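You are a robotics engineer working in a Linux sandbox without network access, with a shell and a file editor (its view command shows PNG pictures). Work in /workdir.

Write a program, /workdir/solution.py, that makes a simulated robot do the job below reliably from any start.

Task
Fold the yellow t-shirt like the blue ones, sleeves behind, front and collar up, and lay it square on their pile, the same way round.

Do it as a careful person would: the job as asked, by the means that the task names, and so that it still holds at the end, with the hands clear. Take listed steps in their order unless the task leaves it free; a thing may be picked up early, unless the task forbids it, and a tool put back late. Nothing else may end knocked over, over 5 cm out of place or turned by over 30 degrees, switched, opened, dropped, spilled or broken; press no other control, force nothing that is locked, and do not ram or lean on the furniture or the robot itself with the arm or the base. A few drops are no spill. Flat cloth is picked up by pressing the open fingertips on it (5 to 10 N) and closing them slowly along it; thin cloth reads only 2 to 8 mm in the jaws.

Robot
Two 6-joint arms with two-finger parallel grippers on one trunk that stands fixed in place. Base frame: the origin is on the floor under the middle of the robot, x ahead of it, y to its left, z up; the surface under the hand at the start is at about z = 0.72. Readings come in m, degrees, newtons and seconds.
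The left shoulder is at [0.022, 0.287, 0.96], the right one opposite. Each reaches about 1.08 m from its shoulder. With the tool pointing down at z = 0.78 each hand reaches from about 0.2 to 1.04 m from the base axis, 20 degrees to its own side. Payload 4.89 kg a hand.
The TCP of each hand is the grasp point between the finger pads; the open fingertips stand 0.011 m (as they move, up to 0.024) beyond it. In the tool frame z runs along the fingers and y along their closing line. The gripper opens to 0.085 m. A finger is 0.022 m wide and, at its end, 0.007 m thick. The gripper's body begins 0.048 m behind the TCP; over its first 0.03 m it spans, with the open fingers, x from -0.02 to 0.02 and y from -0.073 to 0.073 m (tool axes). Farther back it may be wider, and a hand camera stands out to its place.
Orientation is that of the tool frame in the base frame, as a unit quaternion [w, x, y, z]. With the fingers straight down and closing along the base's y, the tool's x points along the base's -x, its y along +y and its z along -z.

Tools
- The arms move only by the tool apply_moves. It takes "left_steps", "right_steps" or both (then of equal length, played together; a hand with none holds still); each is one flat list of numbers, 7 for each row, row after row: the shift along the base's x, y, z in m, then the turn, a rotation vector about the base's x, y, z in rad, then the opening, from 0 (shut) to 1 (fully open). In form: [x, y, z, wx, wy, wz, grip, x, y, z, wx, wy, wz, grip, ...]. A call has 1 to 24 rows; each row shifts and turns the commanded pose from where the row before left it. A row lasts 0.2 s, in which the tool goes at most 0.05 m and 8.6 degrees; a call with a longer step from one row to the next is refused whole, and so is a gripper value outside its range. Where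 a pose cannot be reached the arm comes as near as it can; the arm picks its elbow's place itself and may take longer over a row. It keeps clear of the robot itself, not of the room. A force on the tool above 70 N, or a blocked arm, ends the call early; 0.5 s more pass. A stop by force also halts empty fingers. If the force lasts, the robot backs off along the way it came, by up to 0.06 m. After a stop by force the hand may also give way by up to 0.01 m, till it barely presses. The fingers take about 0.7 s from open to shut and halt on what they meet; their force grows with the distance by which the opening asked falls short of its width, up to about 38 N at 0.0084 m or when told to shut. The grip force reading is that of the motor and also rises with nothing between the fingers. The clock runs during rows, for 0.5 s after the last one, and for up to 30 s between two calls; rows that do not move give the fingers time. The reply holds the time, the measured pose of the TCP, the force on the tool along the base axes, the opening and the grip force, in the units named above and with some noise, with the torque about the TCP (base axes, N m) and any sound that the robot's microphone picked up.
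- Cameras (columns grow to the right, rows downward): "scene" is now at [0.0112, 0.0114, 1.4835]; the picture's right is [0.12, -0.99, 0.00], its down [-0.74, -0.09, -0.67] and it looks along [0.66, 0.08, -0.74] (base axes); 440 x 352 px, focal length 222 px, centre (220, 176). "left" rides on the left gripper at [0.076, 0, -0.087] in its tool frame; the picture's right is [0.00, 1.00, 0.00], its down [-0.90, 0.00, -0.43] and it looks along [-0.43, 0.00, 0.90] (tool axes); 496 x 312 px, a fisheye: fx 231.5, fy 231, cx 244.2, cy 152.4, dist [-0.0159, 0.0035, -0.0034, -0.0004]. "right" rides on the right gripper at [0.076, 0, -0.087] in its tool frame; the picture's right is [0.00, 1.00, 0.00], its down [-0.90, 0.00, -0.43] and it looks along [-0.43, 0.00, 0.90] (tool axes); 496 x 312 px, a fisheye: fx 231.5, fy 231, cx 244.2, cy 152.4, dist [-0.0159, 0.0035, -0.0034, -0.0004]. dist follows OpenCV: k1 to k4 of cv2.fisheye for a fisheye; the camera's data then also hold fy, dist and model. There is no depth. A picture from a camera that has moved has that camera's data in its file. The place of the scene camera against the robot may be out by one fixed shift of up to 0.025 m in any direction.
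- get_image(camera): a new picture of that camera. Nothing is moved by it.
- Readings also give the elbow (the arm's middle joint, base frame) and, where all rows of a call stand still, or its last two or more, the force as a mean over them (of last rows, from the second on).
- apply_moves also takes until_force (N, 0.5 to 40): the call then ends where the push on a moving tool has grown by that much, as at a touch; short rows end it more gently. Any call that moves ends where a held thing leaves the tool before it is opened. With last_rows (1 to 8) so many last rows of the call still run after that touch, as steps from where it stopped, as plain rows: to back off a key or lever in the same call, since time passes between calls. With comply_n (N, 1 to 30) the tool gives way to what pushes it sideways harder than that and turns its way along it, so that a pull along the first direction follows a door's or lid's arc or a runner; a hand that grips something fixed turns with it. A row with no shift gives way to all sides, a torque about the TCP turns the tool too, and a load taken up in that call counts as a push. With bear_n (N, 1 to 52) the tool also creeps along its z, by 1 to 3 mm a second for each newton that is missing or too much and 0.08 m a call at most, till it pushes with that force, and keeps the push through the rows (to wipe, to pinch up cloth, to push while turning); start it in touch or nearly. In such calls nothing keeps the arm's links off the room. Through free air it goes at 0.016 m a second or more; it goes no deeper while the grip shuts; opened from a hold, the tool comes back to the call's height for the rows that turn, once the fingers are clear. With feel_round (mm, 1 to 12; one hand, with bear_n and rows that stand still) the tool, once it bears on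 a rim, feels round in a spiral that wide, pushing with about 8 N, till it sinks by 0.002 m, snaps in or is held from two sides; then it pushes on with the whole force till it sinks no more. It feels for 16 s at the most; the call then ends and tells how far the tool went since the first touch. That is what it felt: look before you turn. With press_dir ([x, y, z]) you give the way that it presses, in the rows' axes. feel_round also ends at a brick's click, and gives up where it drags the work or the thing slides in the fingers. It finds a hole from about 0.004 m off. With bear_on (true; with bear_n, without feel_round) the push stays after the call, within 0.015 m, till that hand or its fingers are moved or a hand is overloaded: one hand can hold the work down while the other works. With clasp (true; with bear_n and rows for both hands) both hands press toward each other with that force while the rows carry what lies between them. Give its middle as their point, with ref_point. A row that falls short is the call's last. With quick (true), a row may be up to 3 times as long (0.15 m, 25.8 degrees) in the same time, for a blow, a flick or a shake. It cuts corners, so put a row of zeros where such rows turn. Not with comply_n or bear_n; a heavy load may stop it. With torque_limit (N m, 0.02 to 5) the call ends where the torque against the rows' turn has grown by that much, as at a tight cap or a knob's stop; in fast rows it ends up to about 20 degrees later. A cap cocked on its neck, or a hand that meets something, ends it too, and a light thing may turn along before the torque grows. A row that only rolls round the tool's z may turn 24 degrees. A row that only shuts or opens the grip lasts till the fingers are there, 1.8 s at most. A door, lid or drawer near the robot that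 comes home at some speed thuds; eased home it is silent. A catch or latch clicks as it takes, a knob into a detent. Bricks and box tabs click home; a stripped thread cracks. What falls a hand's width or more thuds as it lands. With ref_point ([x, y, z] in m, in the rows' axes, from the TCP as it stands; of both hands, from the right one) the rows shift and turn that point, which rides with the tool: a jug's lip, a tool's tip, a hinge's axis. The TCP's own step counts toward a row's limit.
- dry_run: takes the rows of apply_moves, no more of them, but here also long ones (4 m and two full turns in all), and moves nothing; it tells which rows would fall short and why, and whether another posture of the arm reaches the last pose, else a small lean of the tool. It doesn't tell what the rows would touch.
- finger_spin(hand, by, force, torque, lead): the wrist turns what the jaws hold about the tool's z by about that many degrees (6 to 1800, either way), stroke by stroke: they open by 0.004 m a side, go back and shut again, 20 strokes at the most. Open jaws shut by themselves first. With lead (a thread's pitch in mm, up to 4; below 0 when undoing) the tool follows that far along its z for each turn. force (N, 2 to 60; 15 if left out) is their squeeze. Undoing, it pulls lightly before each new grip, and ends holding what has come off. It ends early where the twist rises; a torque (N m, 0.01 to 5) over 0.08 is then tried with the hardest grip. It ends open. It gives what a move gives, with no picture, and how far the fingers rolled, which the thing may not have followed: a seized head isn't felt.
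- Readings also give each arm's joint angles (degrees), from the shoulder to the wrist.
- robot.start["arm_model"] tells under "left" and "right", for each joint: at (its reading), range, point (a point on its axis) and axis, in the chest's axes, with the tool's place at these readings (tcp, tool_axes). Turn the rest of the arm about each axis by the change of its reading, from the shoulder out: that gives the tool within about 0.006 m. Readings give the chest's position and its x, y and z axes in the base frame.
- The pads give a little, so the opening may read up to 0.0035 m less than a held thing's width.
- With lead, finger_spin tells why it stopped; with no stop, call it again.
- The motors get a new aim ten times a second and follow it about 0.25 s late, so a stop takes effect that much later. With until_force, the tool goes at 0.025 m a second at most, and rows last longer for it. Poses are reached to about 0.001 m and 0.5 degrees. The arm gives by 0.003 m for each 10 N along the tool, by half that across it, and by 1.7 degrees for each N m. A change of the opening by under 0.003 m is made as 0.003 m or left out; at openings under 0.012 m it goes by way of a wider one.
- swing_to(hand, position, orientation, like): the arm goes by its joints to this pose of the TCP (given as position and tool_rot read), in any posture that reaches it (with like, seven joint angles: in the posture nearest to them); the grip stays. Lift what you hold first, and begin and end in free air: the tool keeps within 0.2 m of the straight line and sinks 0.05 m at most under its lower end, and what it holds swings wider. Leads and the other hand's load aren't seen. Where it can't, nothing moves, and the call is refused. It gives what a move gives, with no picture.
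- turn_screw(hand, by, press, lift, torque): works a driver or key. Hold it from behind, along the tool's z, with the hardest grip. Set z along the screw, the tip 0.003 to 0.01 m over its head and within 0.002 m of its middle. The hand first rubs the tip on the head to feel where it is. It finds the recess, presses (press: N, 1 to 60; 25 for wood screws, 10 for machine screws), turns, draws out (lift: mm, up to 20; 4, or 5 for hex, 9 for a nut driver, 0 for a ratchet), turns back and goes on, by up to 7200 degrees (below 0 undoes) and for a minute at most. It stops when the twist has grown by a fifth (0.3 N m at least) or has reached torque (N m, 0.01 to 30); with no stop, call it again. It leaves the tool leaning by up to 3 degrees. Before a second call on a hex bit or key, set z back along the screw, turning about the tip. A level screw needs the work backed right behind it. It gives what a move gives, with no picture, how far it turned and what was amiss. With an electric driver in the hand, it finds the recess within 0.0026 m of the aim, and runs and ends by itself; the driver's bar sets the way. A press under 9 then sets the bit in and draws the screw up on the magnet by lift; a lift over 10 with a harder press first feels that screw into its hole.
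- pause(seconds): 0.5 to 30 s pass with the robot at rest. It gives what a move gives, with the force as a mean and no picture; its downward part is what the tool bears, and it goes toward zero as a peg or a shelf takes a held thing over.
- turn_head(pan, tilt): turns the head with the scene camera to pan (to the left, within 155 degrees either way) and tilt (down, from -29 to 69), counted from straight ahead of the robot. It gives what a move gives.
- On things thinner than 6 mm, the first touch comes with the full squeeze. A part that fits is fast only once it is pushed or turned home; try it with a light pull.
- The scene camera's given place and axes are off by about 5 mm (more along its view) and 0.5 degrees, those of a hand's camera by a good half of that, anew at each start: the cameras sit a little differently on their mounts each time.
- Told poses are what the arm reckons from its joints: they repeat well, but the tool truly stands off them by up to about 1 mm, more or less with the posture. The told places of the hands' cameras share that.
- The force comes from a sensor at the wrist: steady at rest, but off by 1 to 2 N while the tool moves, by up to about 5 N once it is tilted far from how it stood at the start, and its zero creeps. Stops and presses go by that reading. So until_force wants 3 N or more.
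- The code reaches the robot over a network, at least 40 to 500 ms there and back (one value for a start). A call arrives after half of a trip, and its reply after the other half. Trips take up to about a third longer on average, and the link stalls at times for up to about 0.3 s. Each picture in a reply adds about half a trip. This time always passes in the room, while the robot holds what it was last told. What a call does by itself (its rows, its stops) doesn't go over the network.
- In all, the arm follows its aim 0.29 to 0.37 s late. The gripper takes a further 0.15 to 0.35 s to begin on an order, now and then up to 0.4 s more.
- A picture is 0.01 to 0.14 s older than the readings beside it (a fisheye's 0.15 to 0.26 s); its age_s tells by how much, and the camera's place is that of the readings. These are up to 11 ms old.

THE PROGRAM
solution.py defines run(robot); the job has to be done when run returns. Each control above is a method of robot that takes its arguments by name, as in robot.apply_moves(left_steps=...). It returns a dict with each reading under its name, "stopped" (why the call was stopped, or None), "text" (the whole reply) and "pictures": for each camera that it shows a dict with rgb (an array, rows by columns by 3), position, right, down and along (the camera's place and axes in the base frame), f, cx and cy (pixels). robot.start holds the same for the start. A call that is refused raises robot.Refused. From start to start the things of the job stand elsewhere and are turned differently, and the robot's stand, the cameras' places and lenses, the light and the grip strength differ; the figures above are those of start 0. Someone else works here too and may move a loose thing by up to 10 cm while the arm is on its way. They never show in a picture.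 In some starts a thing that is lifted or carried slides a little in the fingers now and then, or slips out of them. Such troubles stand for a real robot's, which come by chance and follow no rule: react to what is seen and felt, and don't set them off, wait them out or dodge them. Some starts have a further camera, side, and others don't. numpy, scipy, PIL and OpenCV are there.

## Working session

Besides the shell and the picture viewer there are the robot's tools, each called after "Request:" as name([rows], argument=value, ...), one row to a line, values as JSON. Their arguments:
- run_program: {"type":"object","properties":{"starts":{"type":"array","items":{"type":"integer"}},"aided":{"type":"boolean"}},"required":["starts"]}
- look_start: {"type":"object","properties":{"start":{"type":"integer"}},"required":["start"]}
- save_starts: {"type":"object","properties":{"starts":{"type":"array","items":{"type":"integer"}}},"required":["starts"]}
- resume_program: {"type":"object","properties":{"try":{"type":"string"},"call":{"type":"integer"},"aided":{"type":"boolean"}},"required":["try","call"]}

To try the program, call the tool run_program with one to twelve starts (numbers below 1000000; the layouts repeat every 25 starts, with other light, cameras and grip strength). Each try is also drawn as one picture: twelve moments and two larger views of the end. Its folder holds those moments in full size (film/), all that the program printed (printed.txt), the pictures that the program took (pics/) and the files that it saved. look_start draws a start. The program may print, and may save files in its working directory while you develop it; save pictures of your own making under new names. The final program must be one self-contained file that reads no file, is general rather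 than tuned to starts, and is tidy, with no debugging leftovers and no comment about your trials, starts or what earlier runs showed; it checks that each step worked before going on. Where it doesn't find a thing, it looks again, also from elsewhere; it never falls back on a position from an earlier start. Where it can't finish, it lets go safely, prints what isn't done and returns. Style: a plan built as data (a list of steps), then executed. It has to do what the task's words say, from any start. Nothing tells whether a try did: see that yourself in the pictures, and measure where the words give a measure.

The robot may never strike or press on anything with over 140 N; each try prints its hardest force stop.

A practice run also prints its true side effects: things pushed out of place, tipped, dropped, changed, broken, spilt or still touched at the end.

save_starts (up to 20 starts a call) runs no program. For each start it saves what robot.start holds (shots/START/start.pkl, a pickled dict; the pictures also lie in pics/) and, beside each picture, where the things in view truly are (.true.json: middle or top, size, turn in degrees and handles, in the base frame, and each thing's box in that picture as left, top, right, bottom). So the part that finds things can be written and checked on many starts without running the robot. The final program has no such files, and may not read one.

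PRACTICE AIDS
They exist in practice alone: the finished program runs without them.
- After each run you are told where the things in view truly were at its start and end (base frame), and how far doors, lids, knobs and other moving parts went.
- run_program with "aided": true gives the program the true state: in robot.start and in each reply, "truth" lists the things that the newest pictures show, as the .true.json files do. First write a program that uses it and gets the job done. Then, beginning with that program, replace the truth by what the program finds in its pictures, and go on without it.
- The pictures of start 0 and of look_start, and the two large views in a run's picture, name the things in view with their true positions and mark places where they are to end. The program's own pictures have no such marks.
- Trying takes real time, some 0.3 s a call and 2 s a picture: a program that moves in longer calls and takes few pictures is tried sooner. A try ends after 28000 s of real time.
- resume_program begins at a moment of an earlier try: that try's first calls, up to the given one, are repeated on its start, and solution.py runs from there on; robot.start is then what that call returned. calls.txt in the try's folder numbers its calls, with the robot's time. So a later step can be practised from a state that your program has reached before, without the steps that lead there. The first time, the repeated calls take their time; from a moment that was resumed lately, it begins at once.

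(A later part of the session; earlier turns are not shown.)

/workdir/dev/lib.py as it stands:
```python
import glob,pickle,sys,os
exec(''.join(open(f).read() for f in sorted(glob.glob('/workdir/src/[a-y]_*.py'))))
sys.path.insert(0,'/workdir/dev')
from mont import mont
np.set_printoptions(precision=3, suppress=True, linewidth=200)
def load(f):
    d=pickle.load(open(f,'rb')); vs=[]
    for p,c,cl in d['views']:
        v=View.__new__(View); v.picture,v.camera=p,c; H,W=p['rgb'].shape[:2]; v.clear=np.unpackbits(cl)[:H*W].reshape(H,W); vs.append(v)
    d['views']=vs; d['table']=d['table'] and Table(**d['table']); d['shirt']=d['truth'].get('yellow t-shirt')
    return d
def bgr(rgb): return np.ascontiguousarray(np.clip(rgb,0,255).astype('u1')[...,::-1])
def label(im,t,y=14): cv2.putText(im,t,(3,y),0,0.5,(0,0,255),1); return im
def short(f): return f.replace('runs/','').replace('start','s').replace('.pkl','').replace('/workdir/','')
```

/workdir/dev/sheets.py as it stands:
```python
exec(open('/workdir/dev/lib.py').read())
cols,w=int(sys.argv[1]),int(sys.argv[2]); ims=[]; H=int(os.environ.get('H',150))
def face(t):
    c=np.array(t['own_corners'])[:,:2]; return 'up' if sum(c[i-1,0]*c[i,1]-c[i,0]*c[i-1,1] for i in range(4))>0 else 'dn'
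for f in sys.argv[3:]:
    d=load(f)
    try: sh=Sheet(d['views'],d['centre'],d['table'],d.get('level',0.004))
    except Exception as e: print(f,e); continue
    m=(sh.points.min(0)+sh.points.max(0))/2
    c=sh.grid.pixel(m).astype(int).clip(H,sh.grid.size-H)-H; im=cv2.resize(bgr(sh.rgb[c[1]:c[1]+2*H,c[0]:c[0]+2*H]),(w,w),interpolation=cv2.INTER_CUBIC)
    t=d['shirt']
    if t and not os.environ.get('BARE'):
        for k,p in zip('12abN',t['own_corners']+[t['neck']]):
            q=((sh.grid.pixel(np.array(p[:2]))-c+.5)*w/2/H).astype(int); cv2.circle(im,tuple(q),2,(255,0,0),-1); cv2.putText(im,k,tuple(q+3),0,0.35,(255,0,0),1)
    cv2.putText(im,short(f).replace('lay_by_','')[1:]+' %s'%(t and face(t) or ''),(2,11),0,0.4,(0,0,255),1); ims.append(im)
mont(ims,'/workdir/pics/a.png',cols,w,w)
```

View /workdir/pics/a.png

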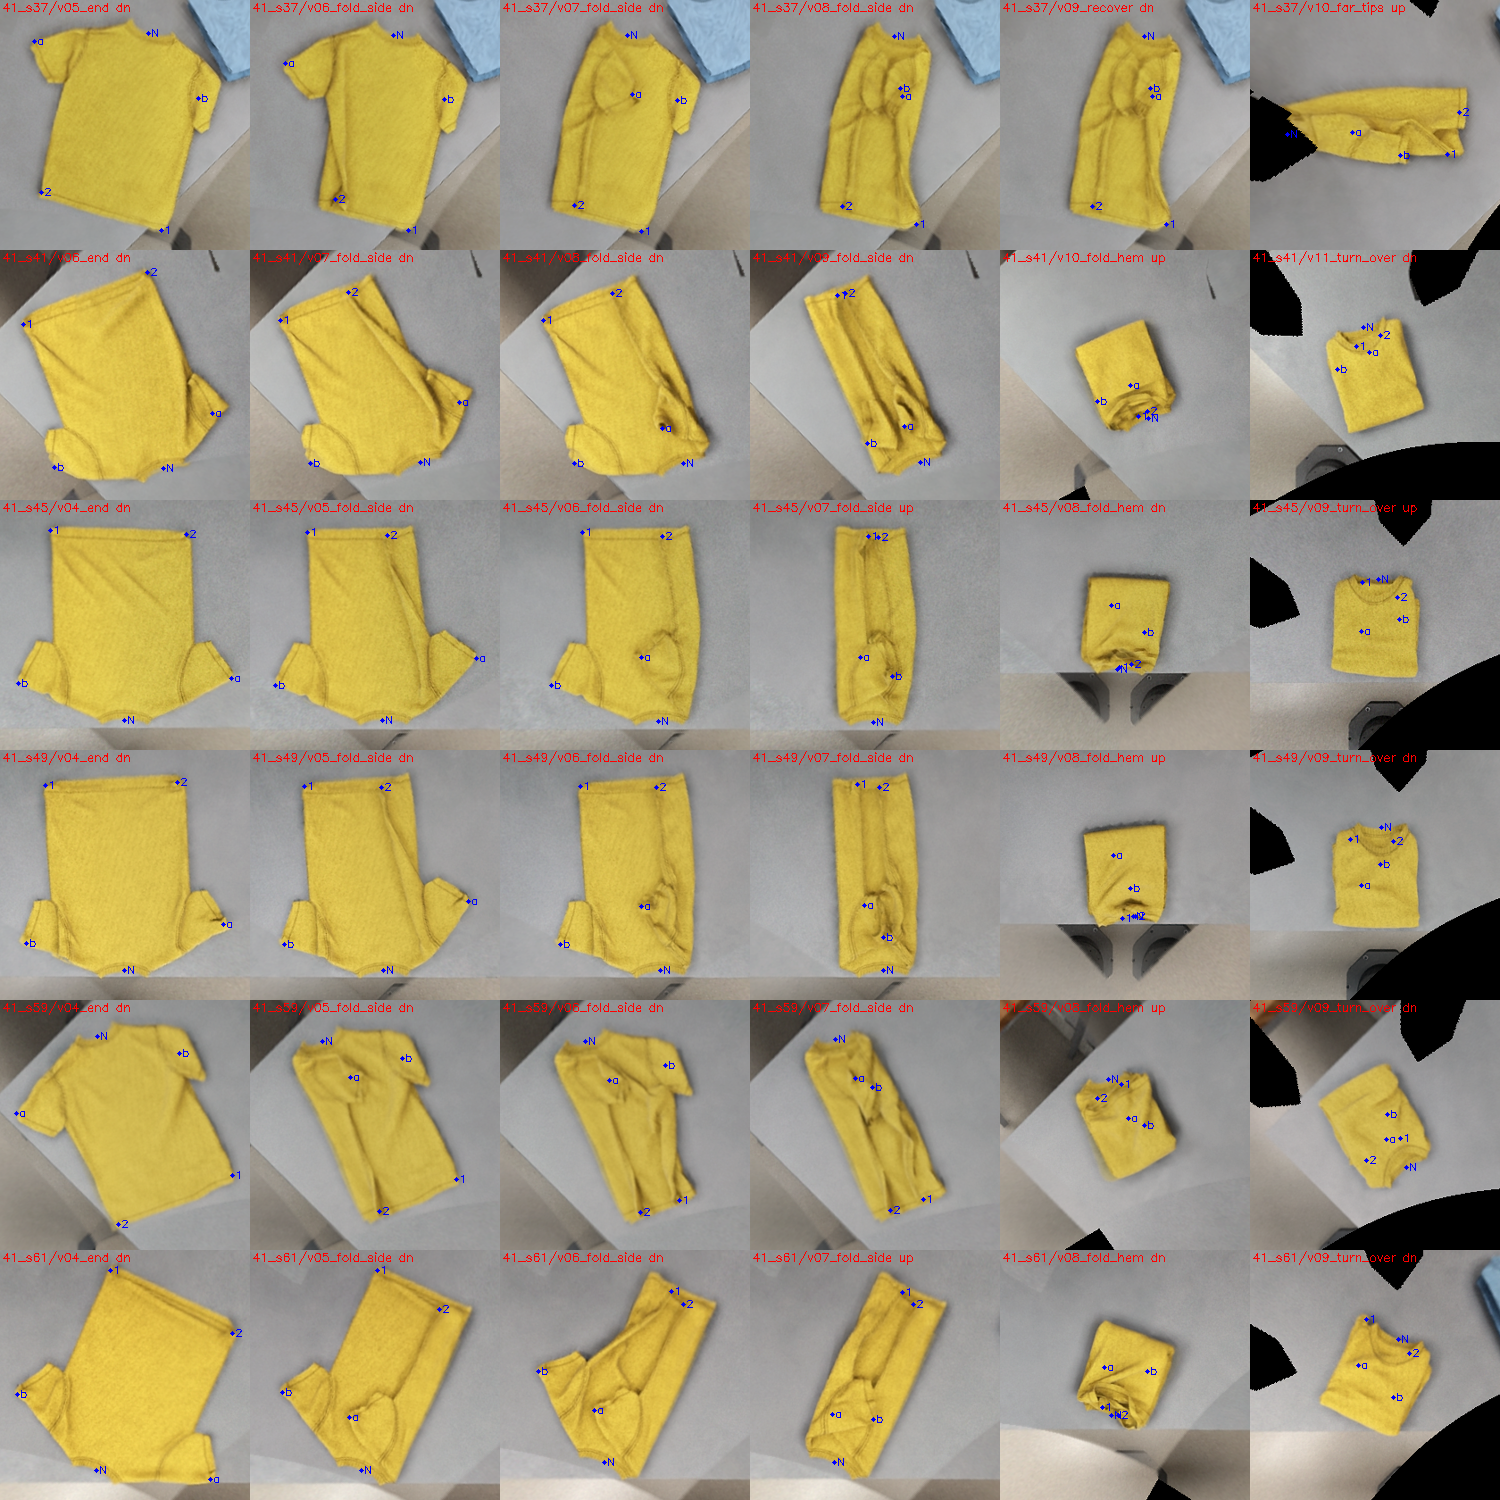

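```bash
cd /workdir && for s in 37 59; do echo == $s; awk '/fold_side/{f=1} f{print} /fold_hem|SETBACK/{if(f) exit}' runs/041_start$s/log.txt | grep -v "pic " | cut -c1-330 | head -60; done
```

```text
== 37
> [47 107s] fold_side 1 True 
> [47 107s] pinch {left:Grip(edge=[0.549 0.48 ] inward=[-0.242 -0.97 ] bite=0.020 rake=0.070 top=0.015 outside=0.012 turn=0.000 force=4.500)} 
  48 110.3 fold/pinch/squeeze/travel/travel l[0.548 0.478 0.76 ] F[ 0.  -0.1  0. ] o32.0 r[ 0.54  -0.42   1.085] F[0.2 0.2 0.2] o85.2 
  49 112.0 fold_side/fold/pinch/squeeze l[0.548 0.478 0.745] F[0.1 0.3 0.1] o32.0 stopped in row 2 (left hand): the force on the tool changed by as much as was asked; the c
  50 114.3 fold_side/fold/pinch/squeeze l[0.545 0.462 0.746] F[0.3 2.2 6.5] o2.8 
> [50 114s] fold_over {left:Throw(target=[0.524 0.376] height=0.012 wipe=0.015)} 0.220 
  51 116.4 fold_side/fold/fold_over l[0.521 0.367 0.752] F[-0.1 -1.2  1.3] o2.8 
  52 120.2 fold_side/see/look/travel/travel l[0.694 0.396 1.103] F[-0.6  0.1 -1. ] o84.8 r[0.647 0.119 1.131] F[ 0.1  1.2 -0.2] o85.2 
SAVE 6 fold_side call 54 {'top_z': 0.753, 'own_corners': [[0.426, 0.216, 0.704], [0.495, 0.38, 0.751], [0.801, 0.492, 0.733], [0.72, 0.135, 0.721]], 'lies_open': 0.79, 'neck': [0.864, 0.249, 0.722]}
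  area 0.116 hidden 0
> [54 120s] pinch {left:Grip(edge=[0.803 0.488] inward=[-0.242 -0.97 ] bite=0.026 rake=0.070 top=0.015 outside=0.012 turn=0.000 force=4.500)} 
  55 123.5 fold/pinch/squeeze/travel/travel l[0.802 0.484 0.759] F[-0.4  0.  -0.7] o37.6 r[ 0.54  -0.419  1.085] F[-0.1  0.   0.2] o85.2 
  56 125.2 fold_side/fold/pinch/squeeze l[0.802 0.483 0.745] F[-0.5 -0.7  1. ] o37.6 stopped in row 2 (left hand): the force on the tool changed by as much as was asked; the c
  57 126.8 fold_side/fold/pinch/squeeze l[0.798 0.465 0.746] F[0.2 1.7 5.5] o3.2 
> [57 127s] fold_over {left:Throw(target=[0.743 0.243] height=0.012 wipe=0.035)} 0.220 
  58 129.4 fold_side/fold/fold_over l[0.74  0.233 0.752] F[-0.9 -1.2  0. ] o3.2 
  59 133.1 see_in_place/see/look/travel/travel l[0.692 0.397 1.104] F[-0.1 -0.4 -1. ] o85.2 r[0.647 0.119 1.131] F[0.1 1.1 0.4] o85.2 
SAVE 7 fold_side call 61 {'top_z': 0.751, 'own_corners': [[0.426, 0.216, 0.704], [0.485, 0.367, 0.737], [0.734, 0.235, 0.738], [0.72, 0.135, 0.721]], 'lies_open': 0.69, 'neck': [0.865, 0.248, 0.722]}
  area 0.100 hidden 0
< find M([0.872 0.238],-16,s0.46 colla0.77 back 0.73 front0.11 shoul0.52 shoul0.89)
> [61 133s] fold_side -1 False 
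> [61 133s] pinch {right:Grip(edge=[0.699 0.103] inward=[0.273 0.962] bite=0.026 rake=0.070 top=0.015 outside=0.012 turn=0.000 force=4.500) left:Grip(edge=[0.45  0.197] inward=[0.273 0.962] bite=0.020 rake=0.070 top=0.015 outside=0.012 turn=0.000 force=4.500)} 
  62 136.1 fold/pinch/squeeze/travel/travel l[0.463 0.241 0.759] F[-0.6  0.1 -0.2] o32.4 r[0.7   0.108 0.76 ] F[-0.1  0.3  1. ] o38.4 
  63 137.7 fold_side/fold/pinch/squeeze r[0.701 0.108 0.745] F[0.1 1.1 3. ] o38.4 stopped in row 2 (right hand): the force on the tool changed by as much as was asked; the 
  64 139.2 fold_side/fold/pinch/squeeze l[0.463 0.241 0.748] F[-1.5 -0.4  1.8] o32.4 stopped in row 2 (left hand): the force on the tool changed by as much as was asked; the c
  65 141.5 fold_side/fold/pinch/squeeze l[0.467 0.257 0.748] F[-0.1 -2.6  7.9] o3.2 r[0.706 0.126 0.747] F[-0.8 -2.4 10.3] o3.6 
> [65 142s] fold_over {right:Throw(target=[0.744 0.256] height=0.019 wipe=0.035) left:Throw(target=[0.466 0.251] height=0.012 wipe=0.015)} 0.220 
  66 143.6 fold_side/fold/fold_over l[0.463 0.243 0.753] F[ 0.  -1.   0.1] o3.2 r[0.736 0.256 0.759] F[0.  1.2 0.1] o3.6 
  67 147.8 see_in_place/see/look/travel/travel l[0.691 0.394 1.103] F[-0.3  0.3 -0.8] o85.2 r[0.644 0.117 1.13 ] F[0.1 1.1 0.3] o85.2 
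SAVE 8 fold_side call 69 {'top_z': 0.759, 'own_corners': [[0.445, 0.2, 0.709], [0.485, 0.365, 0.737], [0.731, 0.231, 0.731], [0.749, 0.236, 0.751]], 'lies_open': 0.55, 'neck': [0.866, 0.249, 0.722]}
  area 0.078 hidden 0
< find M([0.873 0.238],-18,s0.41 colla0.83 back 0.60 front0.06 shoul0.56 shoul0.64)
SETBACK ('the side did not fold straight',) ['<module>:74', 'run:1995', 'run:1897', 'wrapped:1952', 'fold_side:1731']
== 59
> [40 103s] fold_side 1 True 
> [40 103s] pinch {left:Grip(edge=[ 0.704 -0.012] inward=[ 0.432 -0.902] bite=0.026 rake=0.070 top=0.015 outside=0.012 turn=0.000 force=4.500) right:Grip(edge=[ 0.498 -0.195] inward=[ 0.432 -0.902] bite=0.020 rake=0.070 top=0.015 outside=0.012 turn=0.000 force=4.500)} 
  41 106.9 fold/pinch/squeeze/travel/travel l[ 0.707 -0.016  0.759] F[-0.1  0.3  0. ] o37.6 r[ 0.504 -0.207  0.76 ] F[-0.4  0.1  0.6] o31.7 
  42 108.7 fold_side/fold/pinch/squeeze l[ 0.706 -0.017  0.745] F[-0.6 -0.2  1. ] o38.0 stopped in row 2 (left hand): the force on the tool changed by as much as was asked; the c
  43 110.4 fold_side/fold/pinch/squeeze r[ 0.504 -0.207  0.747] F[-0.1  0.   1.7] o31.7 stopped in row 2 (right hand): the force on the tool changed by as much as was asked; the 
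  44 112.8 fold_side/fold/pinch/squeeze l[ 0.714 -0.033  0.747] F[-1.3  1.2  6.2] o3.2 r[ 0.51  -0.221  0.747] F[-1.2  0.6  7.6] o4.3 
> [44 113s] fold_over {left:Throw(target=[ 0.81  -0.233] height=0.012 wipe=0.035) right:Throw(target=[ 0.536 -0.274] height=0.012 wipe=0.015)} 0.220 
  45 115.9 fold_side/fold/fold_over l[ 0.8   -0.23   0.752] F[-1.4 -0.3  2.1] o3.2 r[ 0.539 -0.282  0.752] F[-0.2 -0.9  0.3] o4.3 
  46 119.2 see_in_place/see/look/travel/travel l[ 0.688 -0.07   1.13 ] F[-0.4 -0.1  0.2] o85.1 r[ 0.752 -0.343  1.103] F[ 0.1 -0.1 -0.7] o85.1 
SAVE 5 fold_side call 48 {'top_z': 0.753, 'own_corners': [[0.6, -0.463, 0.722], [0.528, -0.289, 0.741], [0.829, -0.224, 0.746], [0.872, -0.342, 0.721]], 'lies_open': 0.68, 'neck': [0.91, -0.161, 0.722]}
  area 0.094 hidden 0
< find M([ 0.913 -0.159],24,s0.51 colla0.83 back 0.89 front0.02 shoul0.79 shoul0.87)
> [48 119s] fold_side -1 False 
> [48 119s] pinch {right:Grip(edge=[ 0.64  -0.452] inward=[-0.443  0.896] bite=0.020 rake=0.070 top=0.015 outside=0.012 turn=0.000 force=4.500)} 
  49 123.2 fold/pinch/squeeze/travel/travel l[0.54  0.42  1.085] F[-0.1 -0.2  0. ] o85.1 r[ 0.64  -0.451  0.761] F[-0.8  0.1 -0.1] o32.4 
  50 125.0 fold_side/fold/pinch/squeeze r[ 0.639 -0.45   0.745] F[-0.4  0.   1.1] o32.4 stopped in row 2 (right hand): the force on the tool changed by as much as was asked; the 
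  51 127.5 fold_side/fold/pinch/squeeze r[ 0.633 -0.437  0.746] F[-0.7 -2.8  9.6] o3.6 
> [51 128s] fold_over {right:Throw(target=[ 0.596 -0.363] height=0.012 wipe=0.015)} 0.220 
  52 129.7 fold_side/fold/fold_over r[ 0.591 -0.354  0.752] F[-0.4  0.   0.9] o3.2 
  53 133.4 fold_side/see/look/travel/travel l[ 0.685 -0.075  1.13 ] F[-0.7  0.1  0.3] o85.1 r[ 0.75  -0.349  1.103] F[ 0.1 -0.1 -0.6] o85.1 
SAVE 6 fold_side call 55 {'top_z': 0.753, 'own_corners': [[0.556, -0.376, 0.731], [0.528, -0.289, 0.741], [0.824, -0.22, 0.742], [0.857, -0.346, 0.721]], 'lies_open': 0.59, 'neck': [0.91, -0.167, 0.722]}
  area 0.081 hidden 0
> [55 133s] pinch {right:Grip(edge=[ 0.874 -0.373] inward=[-0.443  0.896] bite=0.026 rake=0.070 top=0.015 outside=0.012 turn=0.000 force=4.500)} 
  56 137.4 fold/pinch/squeeze/travel/travel l[0.54  0.42  1.085] F[-0.3 -0.3  0.2] o85.1 r[ 0.873 -0.368  0.76 ] F[-0.1  0.4  0.5] o37.6 
  57 139.2 fold_side/fold/pinch/squeeze r[ 0.872 -0.368  0.746] F[-0.6 -0.4  1.7] o37.6 stopped in row 2 (right hand): the force on the tool changed by as much as was asked; the 
  58 141.1 fold_side/fold/pinch/squeeze r[ 0.865 -0.353  0.748] F[ 1.2 -1.4  6.8] o3.6 
> [58 141s] fold_over {right:Throw(target=[ 0.803 -0.229] height=0.019 wipe=0.035)} 0.220 
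  59 143.4 fold_side/fold/fold_over r[ 0.798 -0.219  0.758] F[-1.1  0.8  0.6] o3.6 
  60 147.1 see_in_place/see/look/travel/travel l[ 0.684 -0.075  1.13 ] F[-0.3  0.   0.2] o85.1 r[ 0.749 -0.348  1.103] F[ 0.2  0.  -0.8] o85.1 
SAVE 7 fold_side call 62 {'top_z': 0.764, 'own_corners': [[0.554, -0.363, 0.735], [0.528, -0.29, 0.741], [0.824, -0.212, 0.731], [0.805, -0.25, 0.753]], 'lies_open': 0.47, 'neck': [0.911, -0.167, 0.722]}
  area 0.063 hidden 0
< find M([ 0.916 -0.165],18,s0.43 colla0.78 back 0.71 front-0.02 shoul0.78 shoul0.57)
> [62 147s] fold_hem 
```

```bash
cd /workdir && H=140 python3 dev/sheets.py 6 250 $(sed -n '7,12p' /tmp/lone.txt)
```

```text
(no output)
```

View /workdir/pics/a.png

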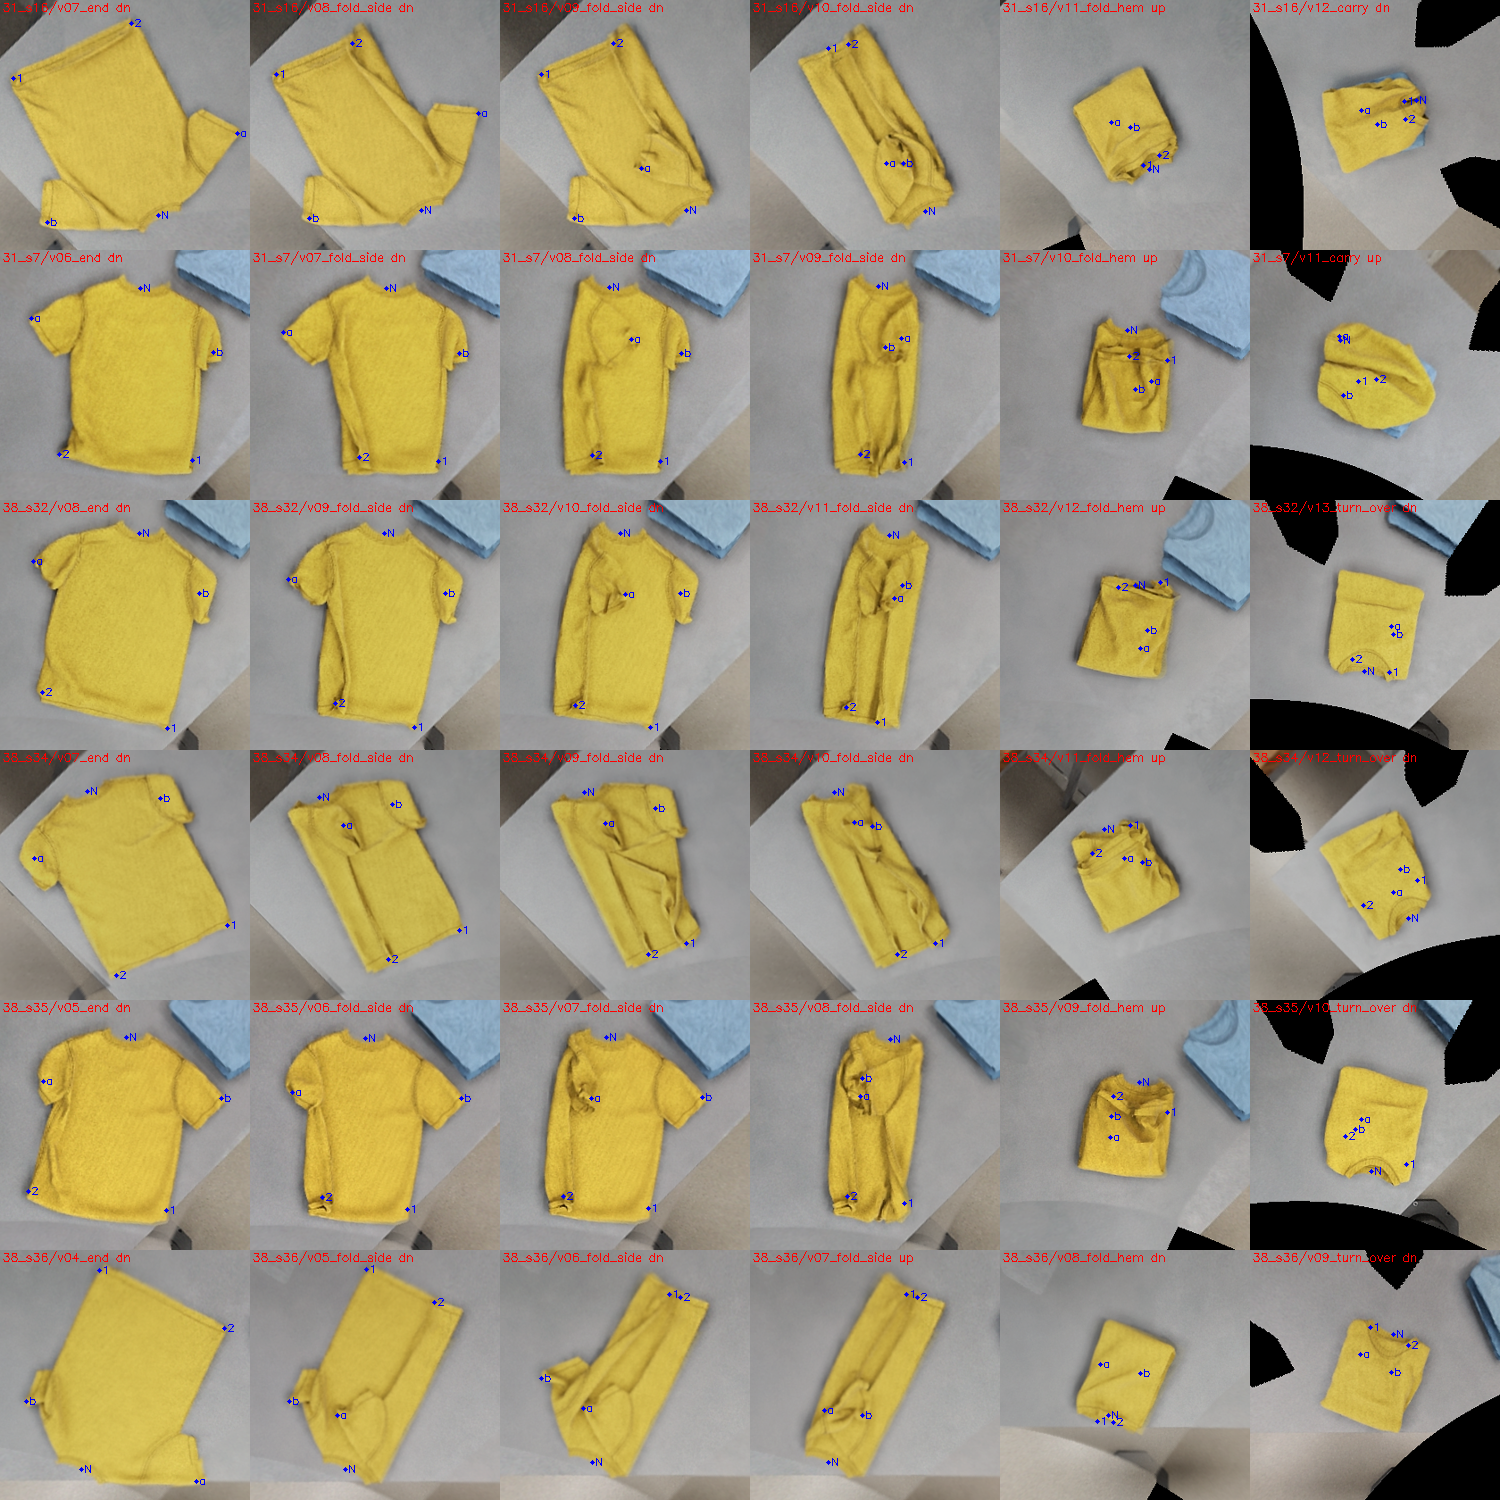

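```bash
cd /workdir && H=150 python3 dev/sheets.py 7 220 $(ls runs/041_start53/v*.pkl | tail -14) $(ls runs/041_start37/v*.pkl | tail -14) && grep -E "lay_by_|flat_shirt|shoulders_free|< find M|area" runs/041_start37/log.txt | cut -c1-200 | tail -52
```

```text
  139 314.3 spread_out/lay_by_end/shake l[0.449 0.524 1.185] F[ 0.1 -0.5 -1.3] o3.2 r[0.394 0.267 1.185] F[0.  0.3 0.8] o4.0 
  140 318.4 spread_out/lay_by_end/lay_down l[0.848 0.438 0.755] F[ 0.3  0.3 -0.5] o3.2 r[0.786 0.177 0.756] F[-0.2  0.9  2.3] o4.0 
  141 321.6 lay_by_end/see/look/travel/travel l[0.666 0.447 1.103] F[ 0.4  0.2 -0.7] o85.2 r[0.636 0.167 1.131] F[0.4 0.9 1.2] o84.8 
SAVE 17 lay_by_end call 143 {'top_z': 0.755, 'own_corners': [[0.852, 0.466, 0.734], [0.743, 0.193, 0.739], [0.633, 0.207, 0.721], [0.523, 0.51, 0.747]], 'lies_open': 0.79, 'neck': [0.441, 0.319, 0.727
  area 0.116 hidden 0
< find M([0.433 0.314],180,s0.61 colla0.86 back 0.68 front0.04 shoul0.10 shoul0.83 armho0.23 armho0.93)
< shoulders_free False
< flat_shirt None
< find M([0.408 0.377],170,s0.40 hem0.70 stitc0.20 flank0.40 flank0.33)
> [143 322s] lay_by_far_tips 2 
  145 327.9 lay_by_far_tips/trail/pinch/squeeze l[0.855 0.449 0.743] F[-0.1 -0.4  0.8] o47.6 stopped in row 2 (left hand): the force on the tool changed by as much as was asked; the c
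  146 329.6 lay_by_far_tips/trail/pinch/squeeze l[0.836 0.438 0.746] F[2.1 1.4 6.1] o3.2 
  147 335.1 lay_by_far_tips/trail/hoist l[0.673 0.201 1.25 ] F[ 0.5 -0.4 -1.7] o2.8 r[ 0.54  -0.42   1.085] F[0.1 0.  0.8] o84.8 
  148 337.2 lay_by_far_tips/trail/hoist l[0.658 0.114 1.251] F[ 0.5  0.4 -1.3] o2.8 r[ 0.54  -0.42   1.085] F[ 0.2 -0.1  0.8] o84.8 
  149 341.7 spread_out/lay_by_far_tips/trail/lay_down l[0.712 0.647 0.756] F[ 0.6  0.  -0.3] o2.8 
  150 344.7 lay_by_far_tips/see/look/travel/travel r[0.598 0.207 1.071] F[0.5 0.6 1. ] o84.8 
SAVE 18 lay_by_far_tips call 151 {'top_z': 0.767, 'own_corners': [[0.741, 0.639, 0.748], [0.62, 0.409, 0.732], [0.601, 0.192, 0.733], [0.76, 0.329, 0.721]], 'lies_open': 0.43, 'neck': [0.671, 0.23, 0.
  area 0.055 hidden 59
  152 347.4 lay_by_far_tips/pinch/squeeze/travel/travel r[0.6   0.194 0.763] F[0.2 0.2 1.6] o46.8 
  153 349.2 spread_out/lay_by_far_tips/pinch/squeeze r[0.6   0.193 0.746] F[ 0.3 -0.7  4.1] o46.8 stopped in row 2 (right hand): the force on the tool changed by as much as was asked; the 
  154 350.9 spread_out/lay_by_far_tips/pinch/squeeze r[0.613 0.211 0.749] F[-1.2 -2.7 11.5] o4.8 
  155 355.1 spread_out/lay_by_far_tips/hoist l[0.445 0.588 1.094] F[ 0.1 -0.5 -0.7] o2.8 r[0.489 0.165 1.09 ] F[0.7 0.4 0.6] o4.0 
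  156 357.8 spread_out/lay_by_far_tips/pull_taut l[0.442 0.622 1.095] F[ 0.1 -3.2 -1. ] o2.8 r[0.493 0.131 1.092] F[-0.3  2.4  0.7] o4.0 stopped in row 10 (right hand): the force on the tool changed b
  157 361.8 spread_out/lay_by_far_tips/lay_down l[0.796 0.654 0.756] F[ 0.4 -2.2  0.1] o2.8 r[0.834 0.163 0.756] F[-0.8  3.2  2.9] o4.0 
  158 364.9 lay_by_far_tips/see/look/travel/travel l[0.701 0.5   1.104] F[ 0.3 -0.4 -0.2] o84.8 r[0.65  0.18  1.138] F[0.7 1.1 0.9] o84.8 
SAVE 19 lay_by_far_tips call 160 {'top_z': 0.759, 'own_corners': [[0.814, 0.66, 0.744], [0.614, 0.463, 0.722], [0.834, 0.192, 0.746], [0.614, 0.426, 0.727]], 'lies_open': 0.48, 'neck': [0.787, 0.242, 
  area 0.070 hidden 0
< find M([0.672 0.56 ],145,s0.41 colla0.60 back 0.48 front0.03 shoul0.32 shoul0.17 armho0.74 armho0.15)
< shoulders_free False
< flat_shirt None
< find M([1.036 0.316],-35,s0.37 hem0.67 stitc0.56 flank0.11 flank0.05)
> [160 365s] lay_by_far_tips 3 
  162 371.0 lay_by_far_tips/trail/pinch/squeeze l[0.78  0.664 0.744] F[-0.2 -0.6  1.8] o46.8 stopped in row 2 (left hand): the force on the tool changed by as much as was asked; the c
  163 372.7 lay_by_far_tips/trail/pinch/squeeze l[0.789 0.643 0.747] F[-1.7  2.6  9.1] o3.6 
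  164 377.8 lay_by_far_tips/trail/hoist l[0.562 0.246 1.2  ] F[ 0.7 -0.1 -1. ] o2.4 r[ 0.54  -0.42   1.085] F[ 0.2 -0.2  0.9] o84.8 
  165 382.1 spread_out/lay_by_far_tips/trail/lay_down l[0.915 0.567 0.757] F[ 0.  -0.5 -0.5] o2.4 
  166 386.2 lay_by_far_tips/see/look/travel/travel l[0.78  0.542 1.103] F[ 0.5 -0.3 -1. ] o85.2 r[0.691 0.18  1.147] F[0.4 1.6 0.8] o84.8 
SAVE 20 lay_by_far_tips call 168 {'top_z': 0.758, 'own_corners': [[0.953, 0.572, 0.732], [0.81, 0.44, 0.722], [0.492, 0.336, 0.73], [0.774, 0.27, 0.728]], 'lies_open': 0.48, 'neck': [0.604, 0.311, 0.7
  area 0.066 hidden 0
  170 392.1 lay_by_far_tips/trail/pinch/squeeze l[0.507 0.338 0.743] F[ 0.2 -0.6  1.1] o47.2 stopped in row 2 (left hand): the force on the tool changed by as much as was asked; the c
  171 393.8 lay_by_far_tips/trail/pinch/squeeze l[0.53  0.344 0.746] F[-3.8 -1.3 11.1] o2.8 
  172 399.3 lay_by_far_tips/trail/hoist l[0.658 0.166 1.252] F[-0.4 -0.5 -1.3] o2.4 r[ 0.54  -0.42   1.085] F[ 0.1 -0.5  0.6] o84.8 
  173 400.6 lay_by_far_tips/trail/hoist l[0.658 0.115 1.251] F[ 0.1 -0.2 -1.1] o2.4 r[ 0.54  -0.42   1.085] F[ 0.  -0.5  0.6] o84.8 
  174 405.1 spread_out/lay_by_far_tips/trail/lay_down l[0.713 0.646 0.755] F[ 0.4 -0.6 -0.2] o2.4 
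  175 408.1 lay_by_far_tips/see/look/travel/travel r[0.598 0.208 1.071] F[0.5 0.9 0.8] o84.8 
SAVE 21 lay_by_far_tips call 176 {'top_z': 0.77, 'own_corners': [[0.706, 0.15, 0.725], [0.779, 0.328, 0.722], [0.719, 0.641, 0.739], [0.601, 0.214, 0.727]], 'lies_open': 0.42, 'neck': [0.7, 0.45, 0.72
  area 0.055 hidden 41
  177 410.4 lay_by_far_tips/pinch/squeeze/travel/travel r[0.707 0.16  0.763] F[ 0.3 -0.1  1.2] o47.2 
  178 412.3 spread_out/lay_by_far_tips/pinch/squeeze r[0.705 0.16  0.743] F[0.5 0.3 2.3] o47.2 stopped in row 2 (right hand): the force on the tool changed by as much as was asked; the 
  179 414.0 spread_out/lay_by_far_tips/pinch/squeeze r[0.712 0.182 0.746] F[-0.3 -2.6  9.4] o2.8 
  180 418.2 spread_out/lay_by_far_tips/hoist l[0.444 0.596 1.094] F[ 0.1 -1.  -1.1] o2.4 r[0.49  0.157 1.091] F[0.2 0.1 0.9] o2.8 
  181 421.1 spread_out/lay_by_far_tips/pull_taut l[0.439 0.639 1.095] F[ 0.5 -3.8 -0.7] o2.8 r[0.494 0.113 1.09 ] F[-0.1  2.7  0.5] o3.2 stopped in row 10 (right hand): the force on the tool changed b
```

View /workdir/pics/a.png

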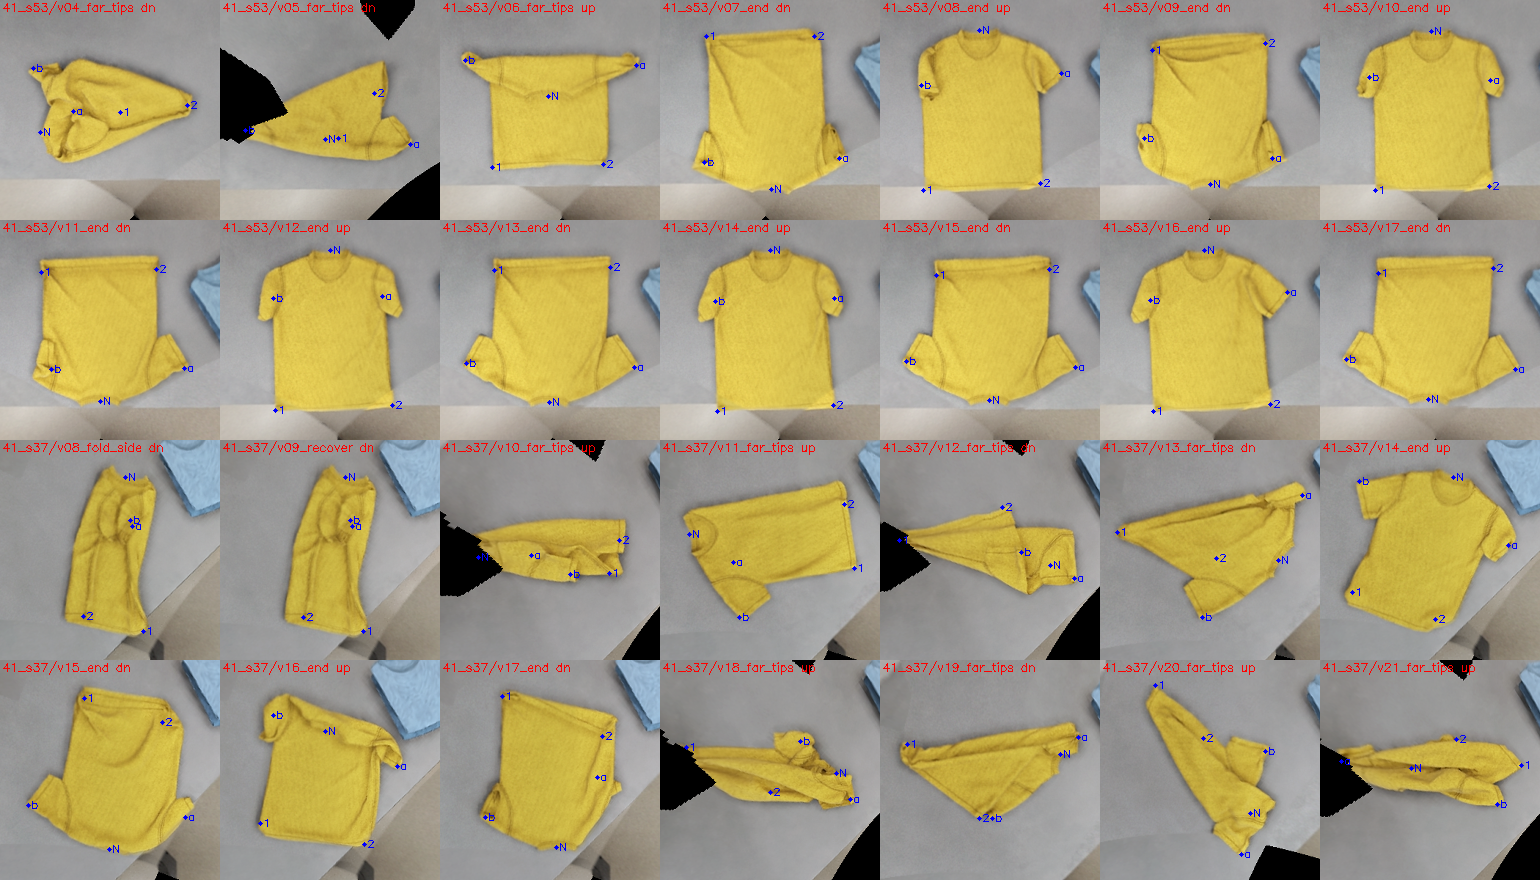

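```bash
cd /workdir && awk '/SAVE 14/{f=1} f{print} /SAVE 17/{if(f) exit}' runs/041_start37/log.txt | grep -v "pic " | cut -c1-360; grep -m1 "find_table" runs/041_start37/log.txt; grep PILE runs/041_start37/log.txt | cut -c1-200; grep -n "class Table" -A32 src/b_room.py
```

```text
SAVE 14 lay_by_end call 115 {'top_z': 0.745, 'own_corners': [[0.547, 0.525, 0.722], [0.474, 0.298, 0.722], [0.676, 0.099, 0.723], [0.849, 0.505, 0.73]], 'lies_open': 0.91, 'neck': [0.86, 0.25, 0.726]}
  area 0.134 hidden 0
< find M([0.864 0.24 ],-20,s0.88 colla0.77 back 0.74 front0.67 shoul0.79 shoul0.84 armho0.74 armho0.58)
< shoulders_free True
< flat_shirt F([0.864 0.238],-23.7)
> [115 257s] lay_by_end {left:Grip(edge=[0.517 0.535] inward=[ 0.916 -0.401] bite=0.030 rake=0.070 top=0.015 outside=0.012 turn=0.000 force=4.500) right:Grip(edge=[0.442 0.319] inward=[ 0.916 -0.401] bite=0.030 rake=0.070 top=0.015 outside=0.012 turn=0.000 force=4.500)} False {shake:False}
> [115 257s] pinch {left:Grip(edge=[0.517 0.535] inward=[ 0.916 -0.401] bite=0.030 rake=0.070 top=0.015 outside=0.012 turn=0.127 force=4.500) right:Grip(edge=[0.442 0.319] inward=[ 0.916 -0.401] bite=0.030 rake=0.070 top=0.015 outside=0.012 turn=0.127 force=4.500)} 
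  116 260.1 lay_by_end/pinch/squeeze/travel/travel l[0.525 0.532 0.76 ] F[-0.2  0.2 -0.2] o41.6 r[0.448 0.316 0.759] F[ 0.1 -0.2  0.7] o42.4 
  117 261.8 spread_out/lay_by_end/pinch/squeeze l[0.524 0.532 0.745] F[-0.4  0.4  1.5] o41.6 stopped in row 2 (left hand): the force on the tool changed by as much as was asked; the c
  118 263.5 spread_out/lay_by_end/pinch/squeeze r[0.449 0.317 0.745] F[ 0.  -0.5  2.7] o42.4 stopped in row 2 (right hand): the force on the tool changed by as much as was asked; the 
  119 265.8 spread_out/lay_by_end/pinch/squeeze l[0.543 0.524 0.747] F[-2.9  1.5 10.2] o3.6 r[0.467 0.309 0.747] F[-2.6  0.9  9.8] o4.0 
> [119 266s] hoist Lay(end=[0.812 0.312] way=[ 0.978 -0.208] run=0.400 hang=0.400 offsets={left:0.117 right:-0.117} splay=0. cost=7.639) 
  120 270.8 spread_out/lay_by_end/hoist l[0.445 0.51  1.181] F[ 0.4 -0.3 -1.1] o3.2 r[0.397 0.279 1.18 ] F[0.5 0.3 0.4] o3.6 
  121 275.6 spread_out/lay_by_end/lay_down l[0.845 0.426 0.755] F[ 0.9  0.2 -0.6] o3.2 r[0.788 0.189 0.755] F[0.  0.8 2.2] o3.6 
  122 278.9 lay_by_end/see/look/travel/travel l[0.666 0.446 1.103] F[ 0.6 -0.3 -1.1] o85.2 r[0.635 0.167 1.131] F[0.2 0.9 0.7] o84.8 
SAVE 15 lay_by_end call 124 {'top_z': 0.749, 'own_corners': [[0.835, 0.422, 0.743], [0.77, 0.209, 0.735], [0.51, 0.147, 0.658], [0.543, 0.575, 0.726]], 'lies_open': 0.91, 'neck': [0.423, 0.355, 0.728]}
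  area 0.133 hidden 0
< find M([0.414 0.36 ],170,s0.61 colla0.64 back 0.03 front0.01 shoul0.78 shoul0.71 armho0.95 armho0.70)
< shoulders_free True
< flat_shirt None
< find M([0.419 0.349],171,s0.53 hem0.63 stitc0.68 flank0.00 flank0.74)
> [124 279s] lay_by_end {left:Grip(edge=[0.476 0.476] inward=[ 0.985 -0.174] bite=0.030 rake=0.070 top=0.015 outside=0.012 turn=0.000 force=4.500) right:Grip(edge=[0.432 0.229] inward=[ 0.985 -0.174] bite=0.030 rake=0.070 top=0.015 outside=0.012 turn=0.000 force=4.500)} True {shake:False}
> [124 279s] pinch {left:Grip(edge=[0.476 0.476] inward=[ 0.985 -0.174] bite=0.030 rake=0.070 top=0.015 outside=0.012 turn=-0.140 force=4.500) right:Grip(edge=[0.432 0.229] inward=[ 0.985 -0.174] bite=0.030 rake=0.070 top=0.015 outside=0.012 turn=-0.140 force=4.500)} 
  125 282.5 lay_by_end/pinch/squeeze/travel/travel l[0.483 0.474 0.759] F[ 0.4 -0.2  0.1] o42.4 r[0.481 0.221 0.759] F[0.2 0.2 0.6] o42.4 
  126 284.2 spread_out/lay_by_end/pinch/squeeze l[0.483 0.475 0.744] F[ 0.  -0.5  0. ] o42.4 stopped in row 2 (left hand): the force on the tool changed by as much as was asked; the c
  127 285.7 spread_out/lay_by_end/pinch/squeeze r[0.482 0.222 0.746] F[0.2 0.  2.6] o42.4 stopped in row 2 (right hand): the force on the tool changed by as much as was asked; the 
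  128 287.5 spread_out/lay_by_end/pinch/squeeze l[0.504 0.471 0.746] F[-1.7 -0.5  6.3] o2.8 r[0.5   0.217 0.747] F[-1.8 -0.1  5.8] o4.4 
> [128 288s] hoist Lay(end=[0.812 0.263] way=[ 0.951 -0.309] run=0.402 hang=0.359 offsets={left:0.127 right:-0.127} splay=0. cost=4.942) 
  129 291.4 spread_out/lay_by_end/hoist l[0.469 0.507 1.141] F[ 0.6 -0.3 -0.9] o2.8 r[0.391 0.265 1.141] F[0.7 0.2 0.2] o4.0 
  130 295.9 spread_out/lay_by_end/lay_down l[0.861 0.381 0.755] F[ 0.7  0.  -0.2] o2.8 r[0.777 0.135 0.756] F[-0.3  0.2  2.3] o4.0 
  131 299.1 lay_by_end/see/look/travel/travel l[0.692 0.407 1.103] F[ 1.1 -0.2 -0.5] o84.8 r[0.65  0.129 1.131] F[0.4 0.9 1.1] o85.2 
SAVE 16 lay_by_end call 133 {'top_z': 0.756, 'own_corners': [[0.532, 0.462, 0.721], [0.473, 0.176, 0.7], [0.687, 0.086, 0.727], [0.827, 0.425, 0.721]], 'lies_open': 0.77, 'neck': [0.782, 0.283, 0.731]}
  area 0.113 hidden 0
< find M([0.603 0.141],-100,s0.50 colla0.54 back 0.47 front-0.04 shoul0.39 shoul0.44 armho0.78 armho0.43)
< shoulders_free False
< flat_shirt None
< find M([0.912 0.269],-5,s0.56 hem0.71 stitc0.37 flank0.58 flank0.63)
> [133 299s] lay_by_end {left:Grip(edge=[0.498 0.438] inward=[ 0.996 -0.087] bite=0.030 rake=0.070 top=0.015 outside=0.012 turn=0.000 force=4.500) right:Grip(edge=[0.474 0.183] inward=[ 0.996 -0.087] bite=0.030 rake=0.070 top=0.015 outside=0.012 turn=0.000 force=4.500)} False {shake:True}
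> [133 299s] pinch {left:Grip(edge=[0.498 0.438] inward=[ 0.996 -0.087] bite=0.030 rake=0.070 top=0.015 outside=0.012 turn=-0.113 force=4.500) right:Grip(edge=[0.474 0.183] inward=[ 0.996 -0.087] bite=0.030 rake=0.070 top=0.015 outside=0.012 turn=-0.113 force=4.500)} 
  134 302.4 lay_by_end/pinch/squeeze/travel/travel l[0.506 0.438 0.759] F[ 0.5 -0.5 -0.2] o42.4 r[0.525 0.178 0.759] F[0.6 0.1 1.4] o41.6 
  135 304.1 spread_out/lay_by_end/pinch/squeeze l[0.506 0.437 0.744] F[ 0.8 -0.7  0.7] o42.4 stopped in row 2 (left hand): the force on the tool changed by as much as was asked; the c
  136 305.6 spread_out/lay_by_end/pinch/squeeze r[0.525 0.178 0.746] F[0.4 0.1 2.5] o41.6 stopped in row 2 (right hand): the force on the tool changed by as much as was asked; the 
  137 308.0 spread_out/lay_by_end/pinch/squeeze l[0.527 0.436 0.746] F[-4.8  0.2 15.8] o3.2 r[0.545 0.177 0.747] F[-2.   0.2  7.8] o4.4 
> [137 308s] hoist Lay(end=[0.812 0.312] way=[ 0.978 -0.208] run=0.400 hang=0.400 offsets={left:0.131 right:-0.131} splay=0. cost=7.580) 
  138 312.6 spread_out/lay_by_end/hoist l[0.448 0.523 1.181] F[ 0.  -0.6 -1.1] o3.2 r[0.394 0.266 1.181] F[0.8 0.3 0.4] o4.0 
  139 314.3 spread_out/lay_by_end/shake l[0.449 0.524 1.185] F[ 0.1 -0.5 -1.3] o3.2 r[0.394 0.267 1.185] F[0.  0.3 0.8] o4.0 
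  140 318.4 spread_out/lay_by_end/lay_down l[0.848 0.438 0.755] F[ 0.3  0.3 -0.5] o3.2 r[0.786 0.177 0.756] F[-0.2  0.9  2.3] o4.0 
  141 321.6 lay_by_end/see/look/travel/travel l[0.666 0.447 1.103] F[ 0.4  0.2 -0.7] o85.2 r[0.636 0.167 1.131] F[0.4 0.9 1.2] o84.8 
SAVE 17 lay_by_end call 143 {'top_z': 0.755, 'own_corners': [[0.852, 0.466, 0.734], [0.743, 0.193, 0.739], [0.633, 0.207, 0.721], [0.523, 0.51, 0.747]], 'lies_open': 0.79, 'neck': [0.441, 0.319, 0.727]}
< find_table Table(inward=[0.71  0.704] near=0.479 far=1.229 right=-0.751 left=0.649)
PILE B([0.754 0.297],28.4,0.189x0.229,h0.036) [('pile0.75', [0.756, 0.297, 0.751], 29.0), ('pile0.73', [0.752, 0.299, 0.73], 26.0)]
PILE B([0.883 0.05 ],27.8,0.190x0.232,h0.036) [('pile0.75', [0.888, 0.051, 0.751], 28.0), ('pile0.73', [0.885, 0.051, 0.73], 25.0)]
PILE B([0.887 0.043],27.2,0.196x0.232,h0.036) [('pile0.75', [0.893, 0.043, 0.751], 28.0), ('pile0.73', [0.887, 0.047, 0.73], 25.0)]
4:class Table:
5-    """A rectangle: `inward` points away from the robot; the limits are along it and along its left."""
6-    inward: np.ndarray
7-    near: float
8-    far: float
9-    right: float
10-    left: float
11-
12-    def margin(self, xy):
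13-        """How far points lie inside the table's edge."""
14-        a, b = dot(xy, self.inward), dot(xy, left_of(self.inward))
15-        return np.minimum(np.minimum(a - self.near, self.far - a), np.minimum(b - self.right, self.left - b))
16-
17-    def headroom(self, xy):
18-        """How high a hand may go; over the back of the table it stays low, to keep the wrist under any wall shelf."""
19-        return np.interp(dot(xy, self.inward) - self.near, [0.37, 0.41], [0.7, 0.38])
20-
21-
22-def extra_blue(rgb, valid):
23-    """Blueness over that of the grey surroundings, which takes out the camera's colour cast."""
24-    blue = blueness(rgb)
25-    return (blue - np.median(blue[valid])) * valid if valid.any() else np.zeros_like(blue)
26-
27-
28-def find_yellow(views):
29-    """Where the largest yellow thing lies, roughly; None if there is none."""
30-    grid = Grid(np.array([0.55, 0.0]), 1.1, 0.008)
31-    votes, seen = np.zeros((2, grid.size, grid.size))
32-    for view in views:
33-        rgb, valid = view.flattened(grid, 0.02)
34-        votes += valid & (yellowness(rgb) > 0.4)
35-        seen += valid
36-    blob = largest_blob(opened((votes >= 0.6 * np.maximum(seen, 1)) & (norm(grid.xy) < 1.25), 3))
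```

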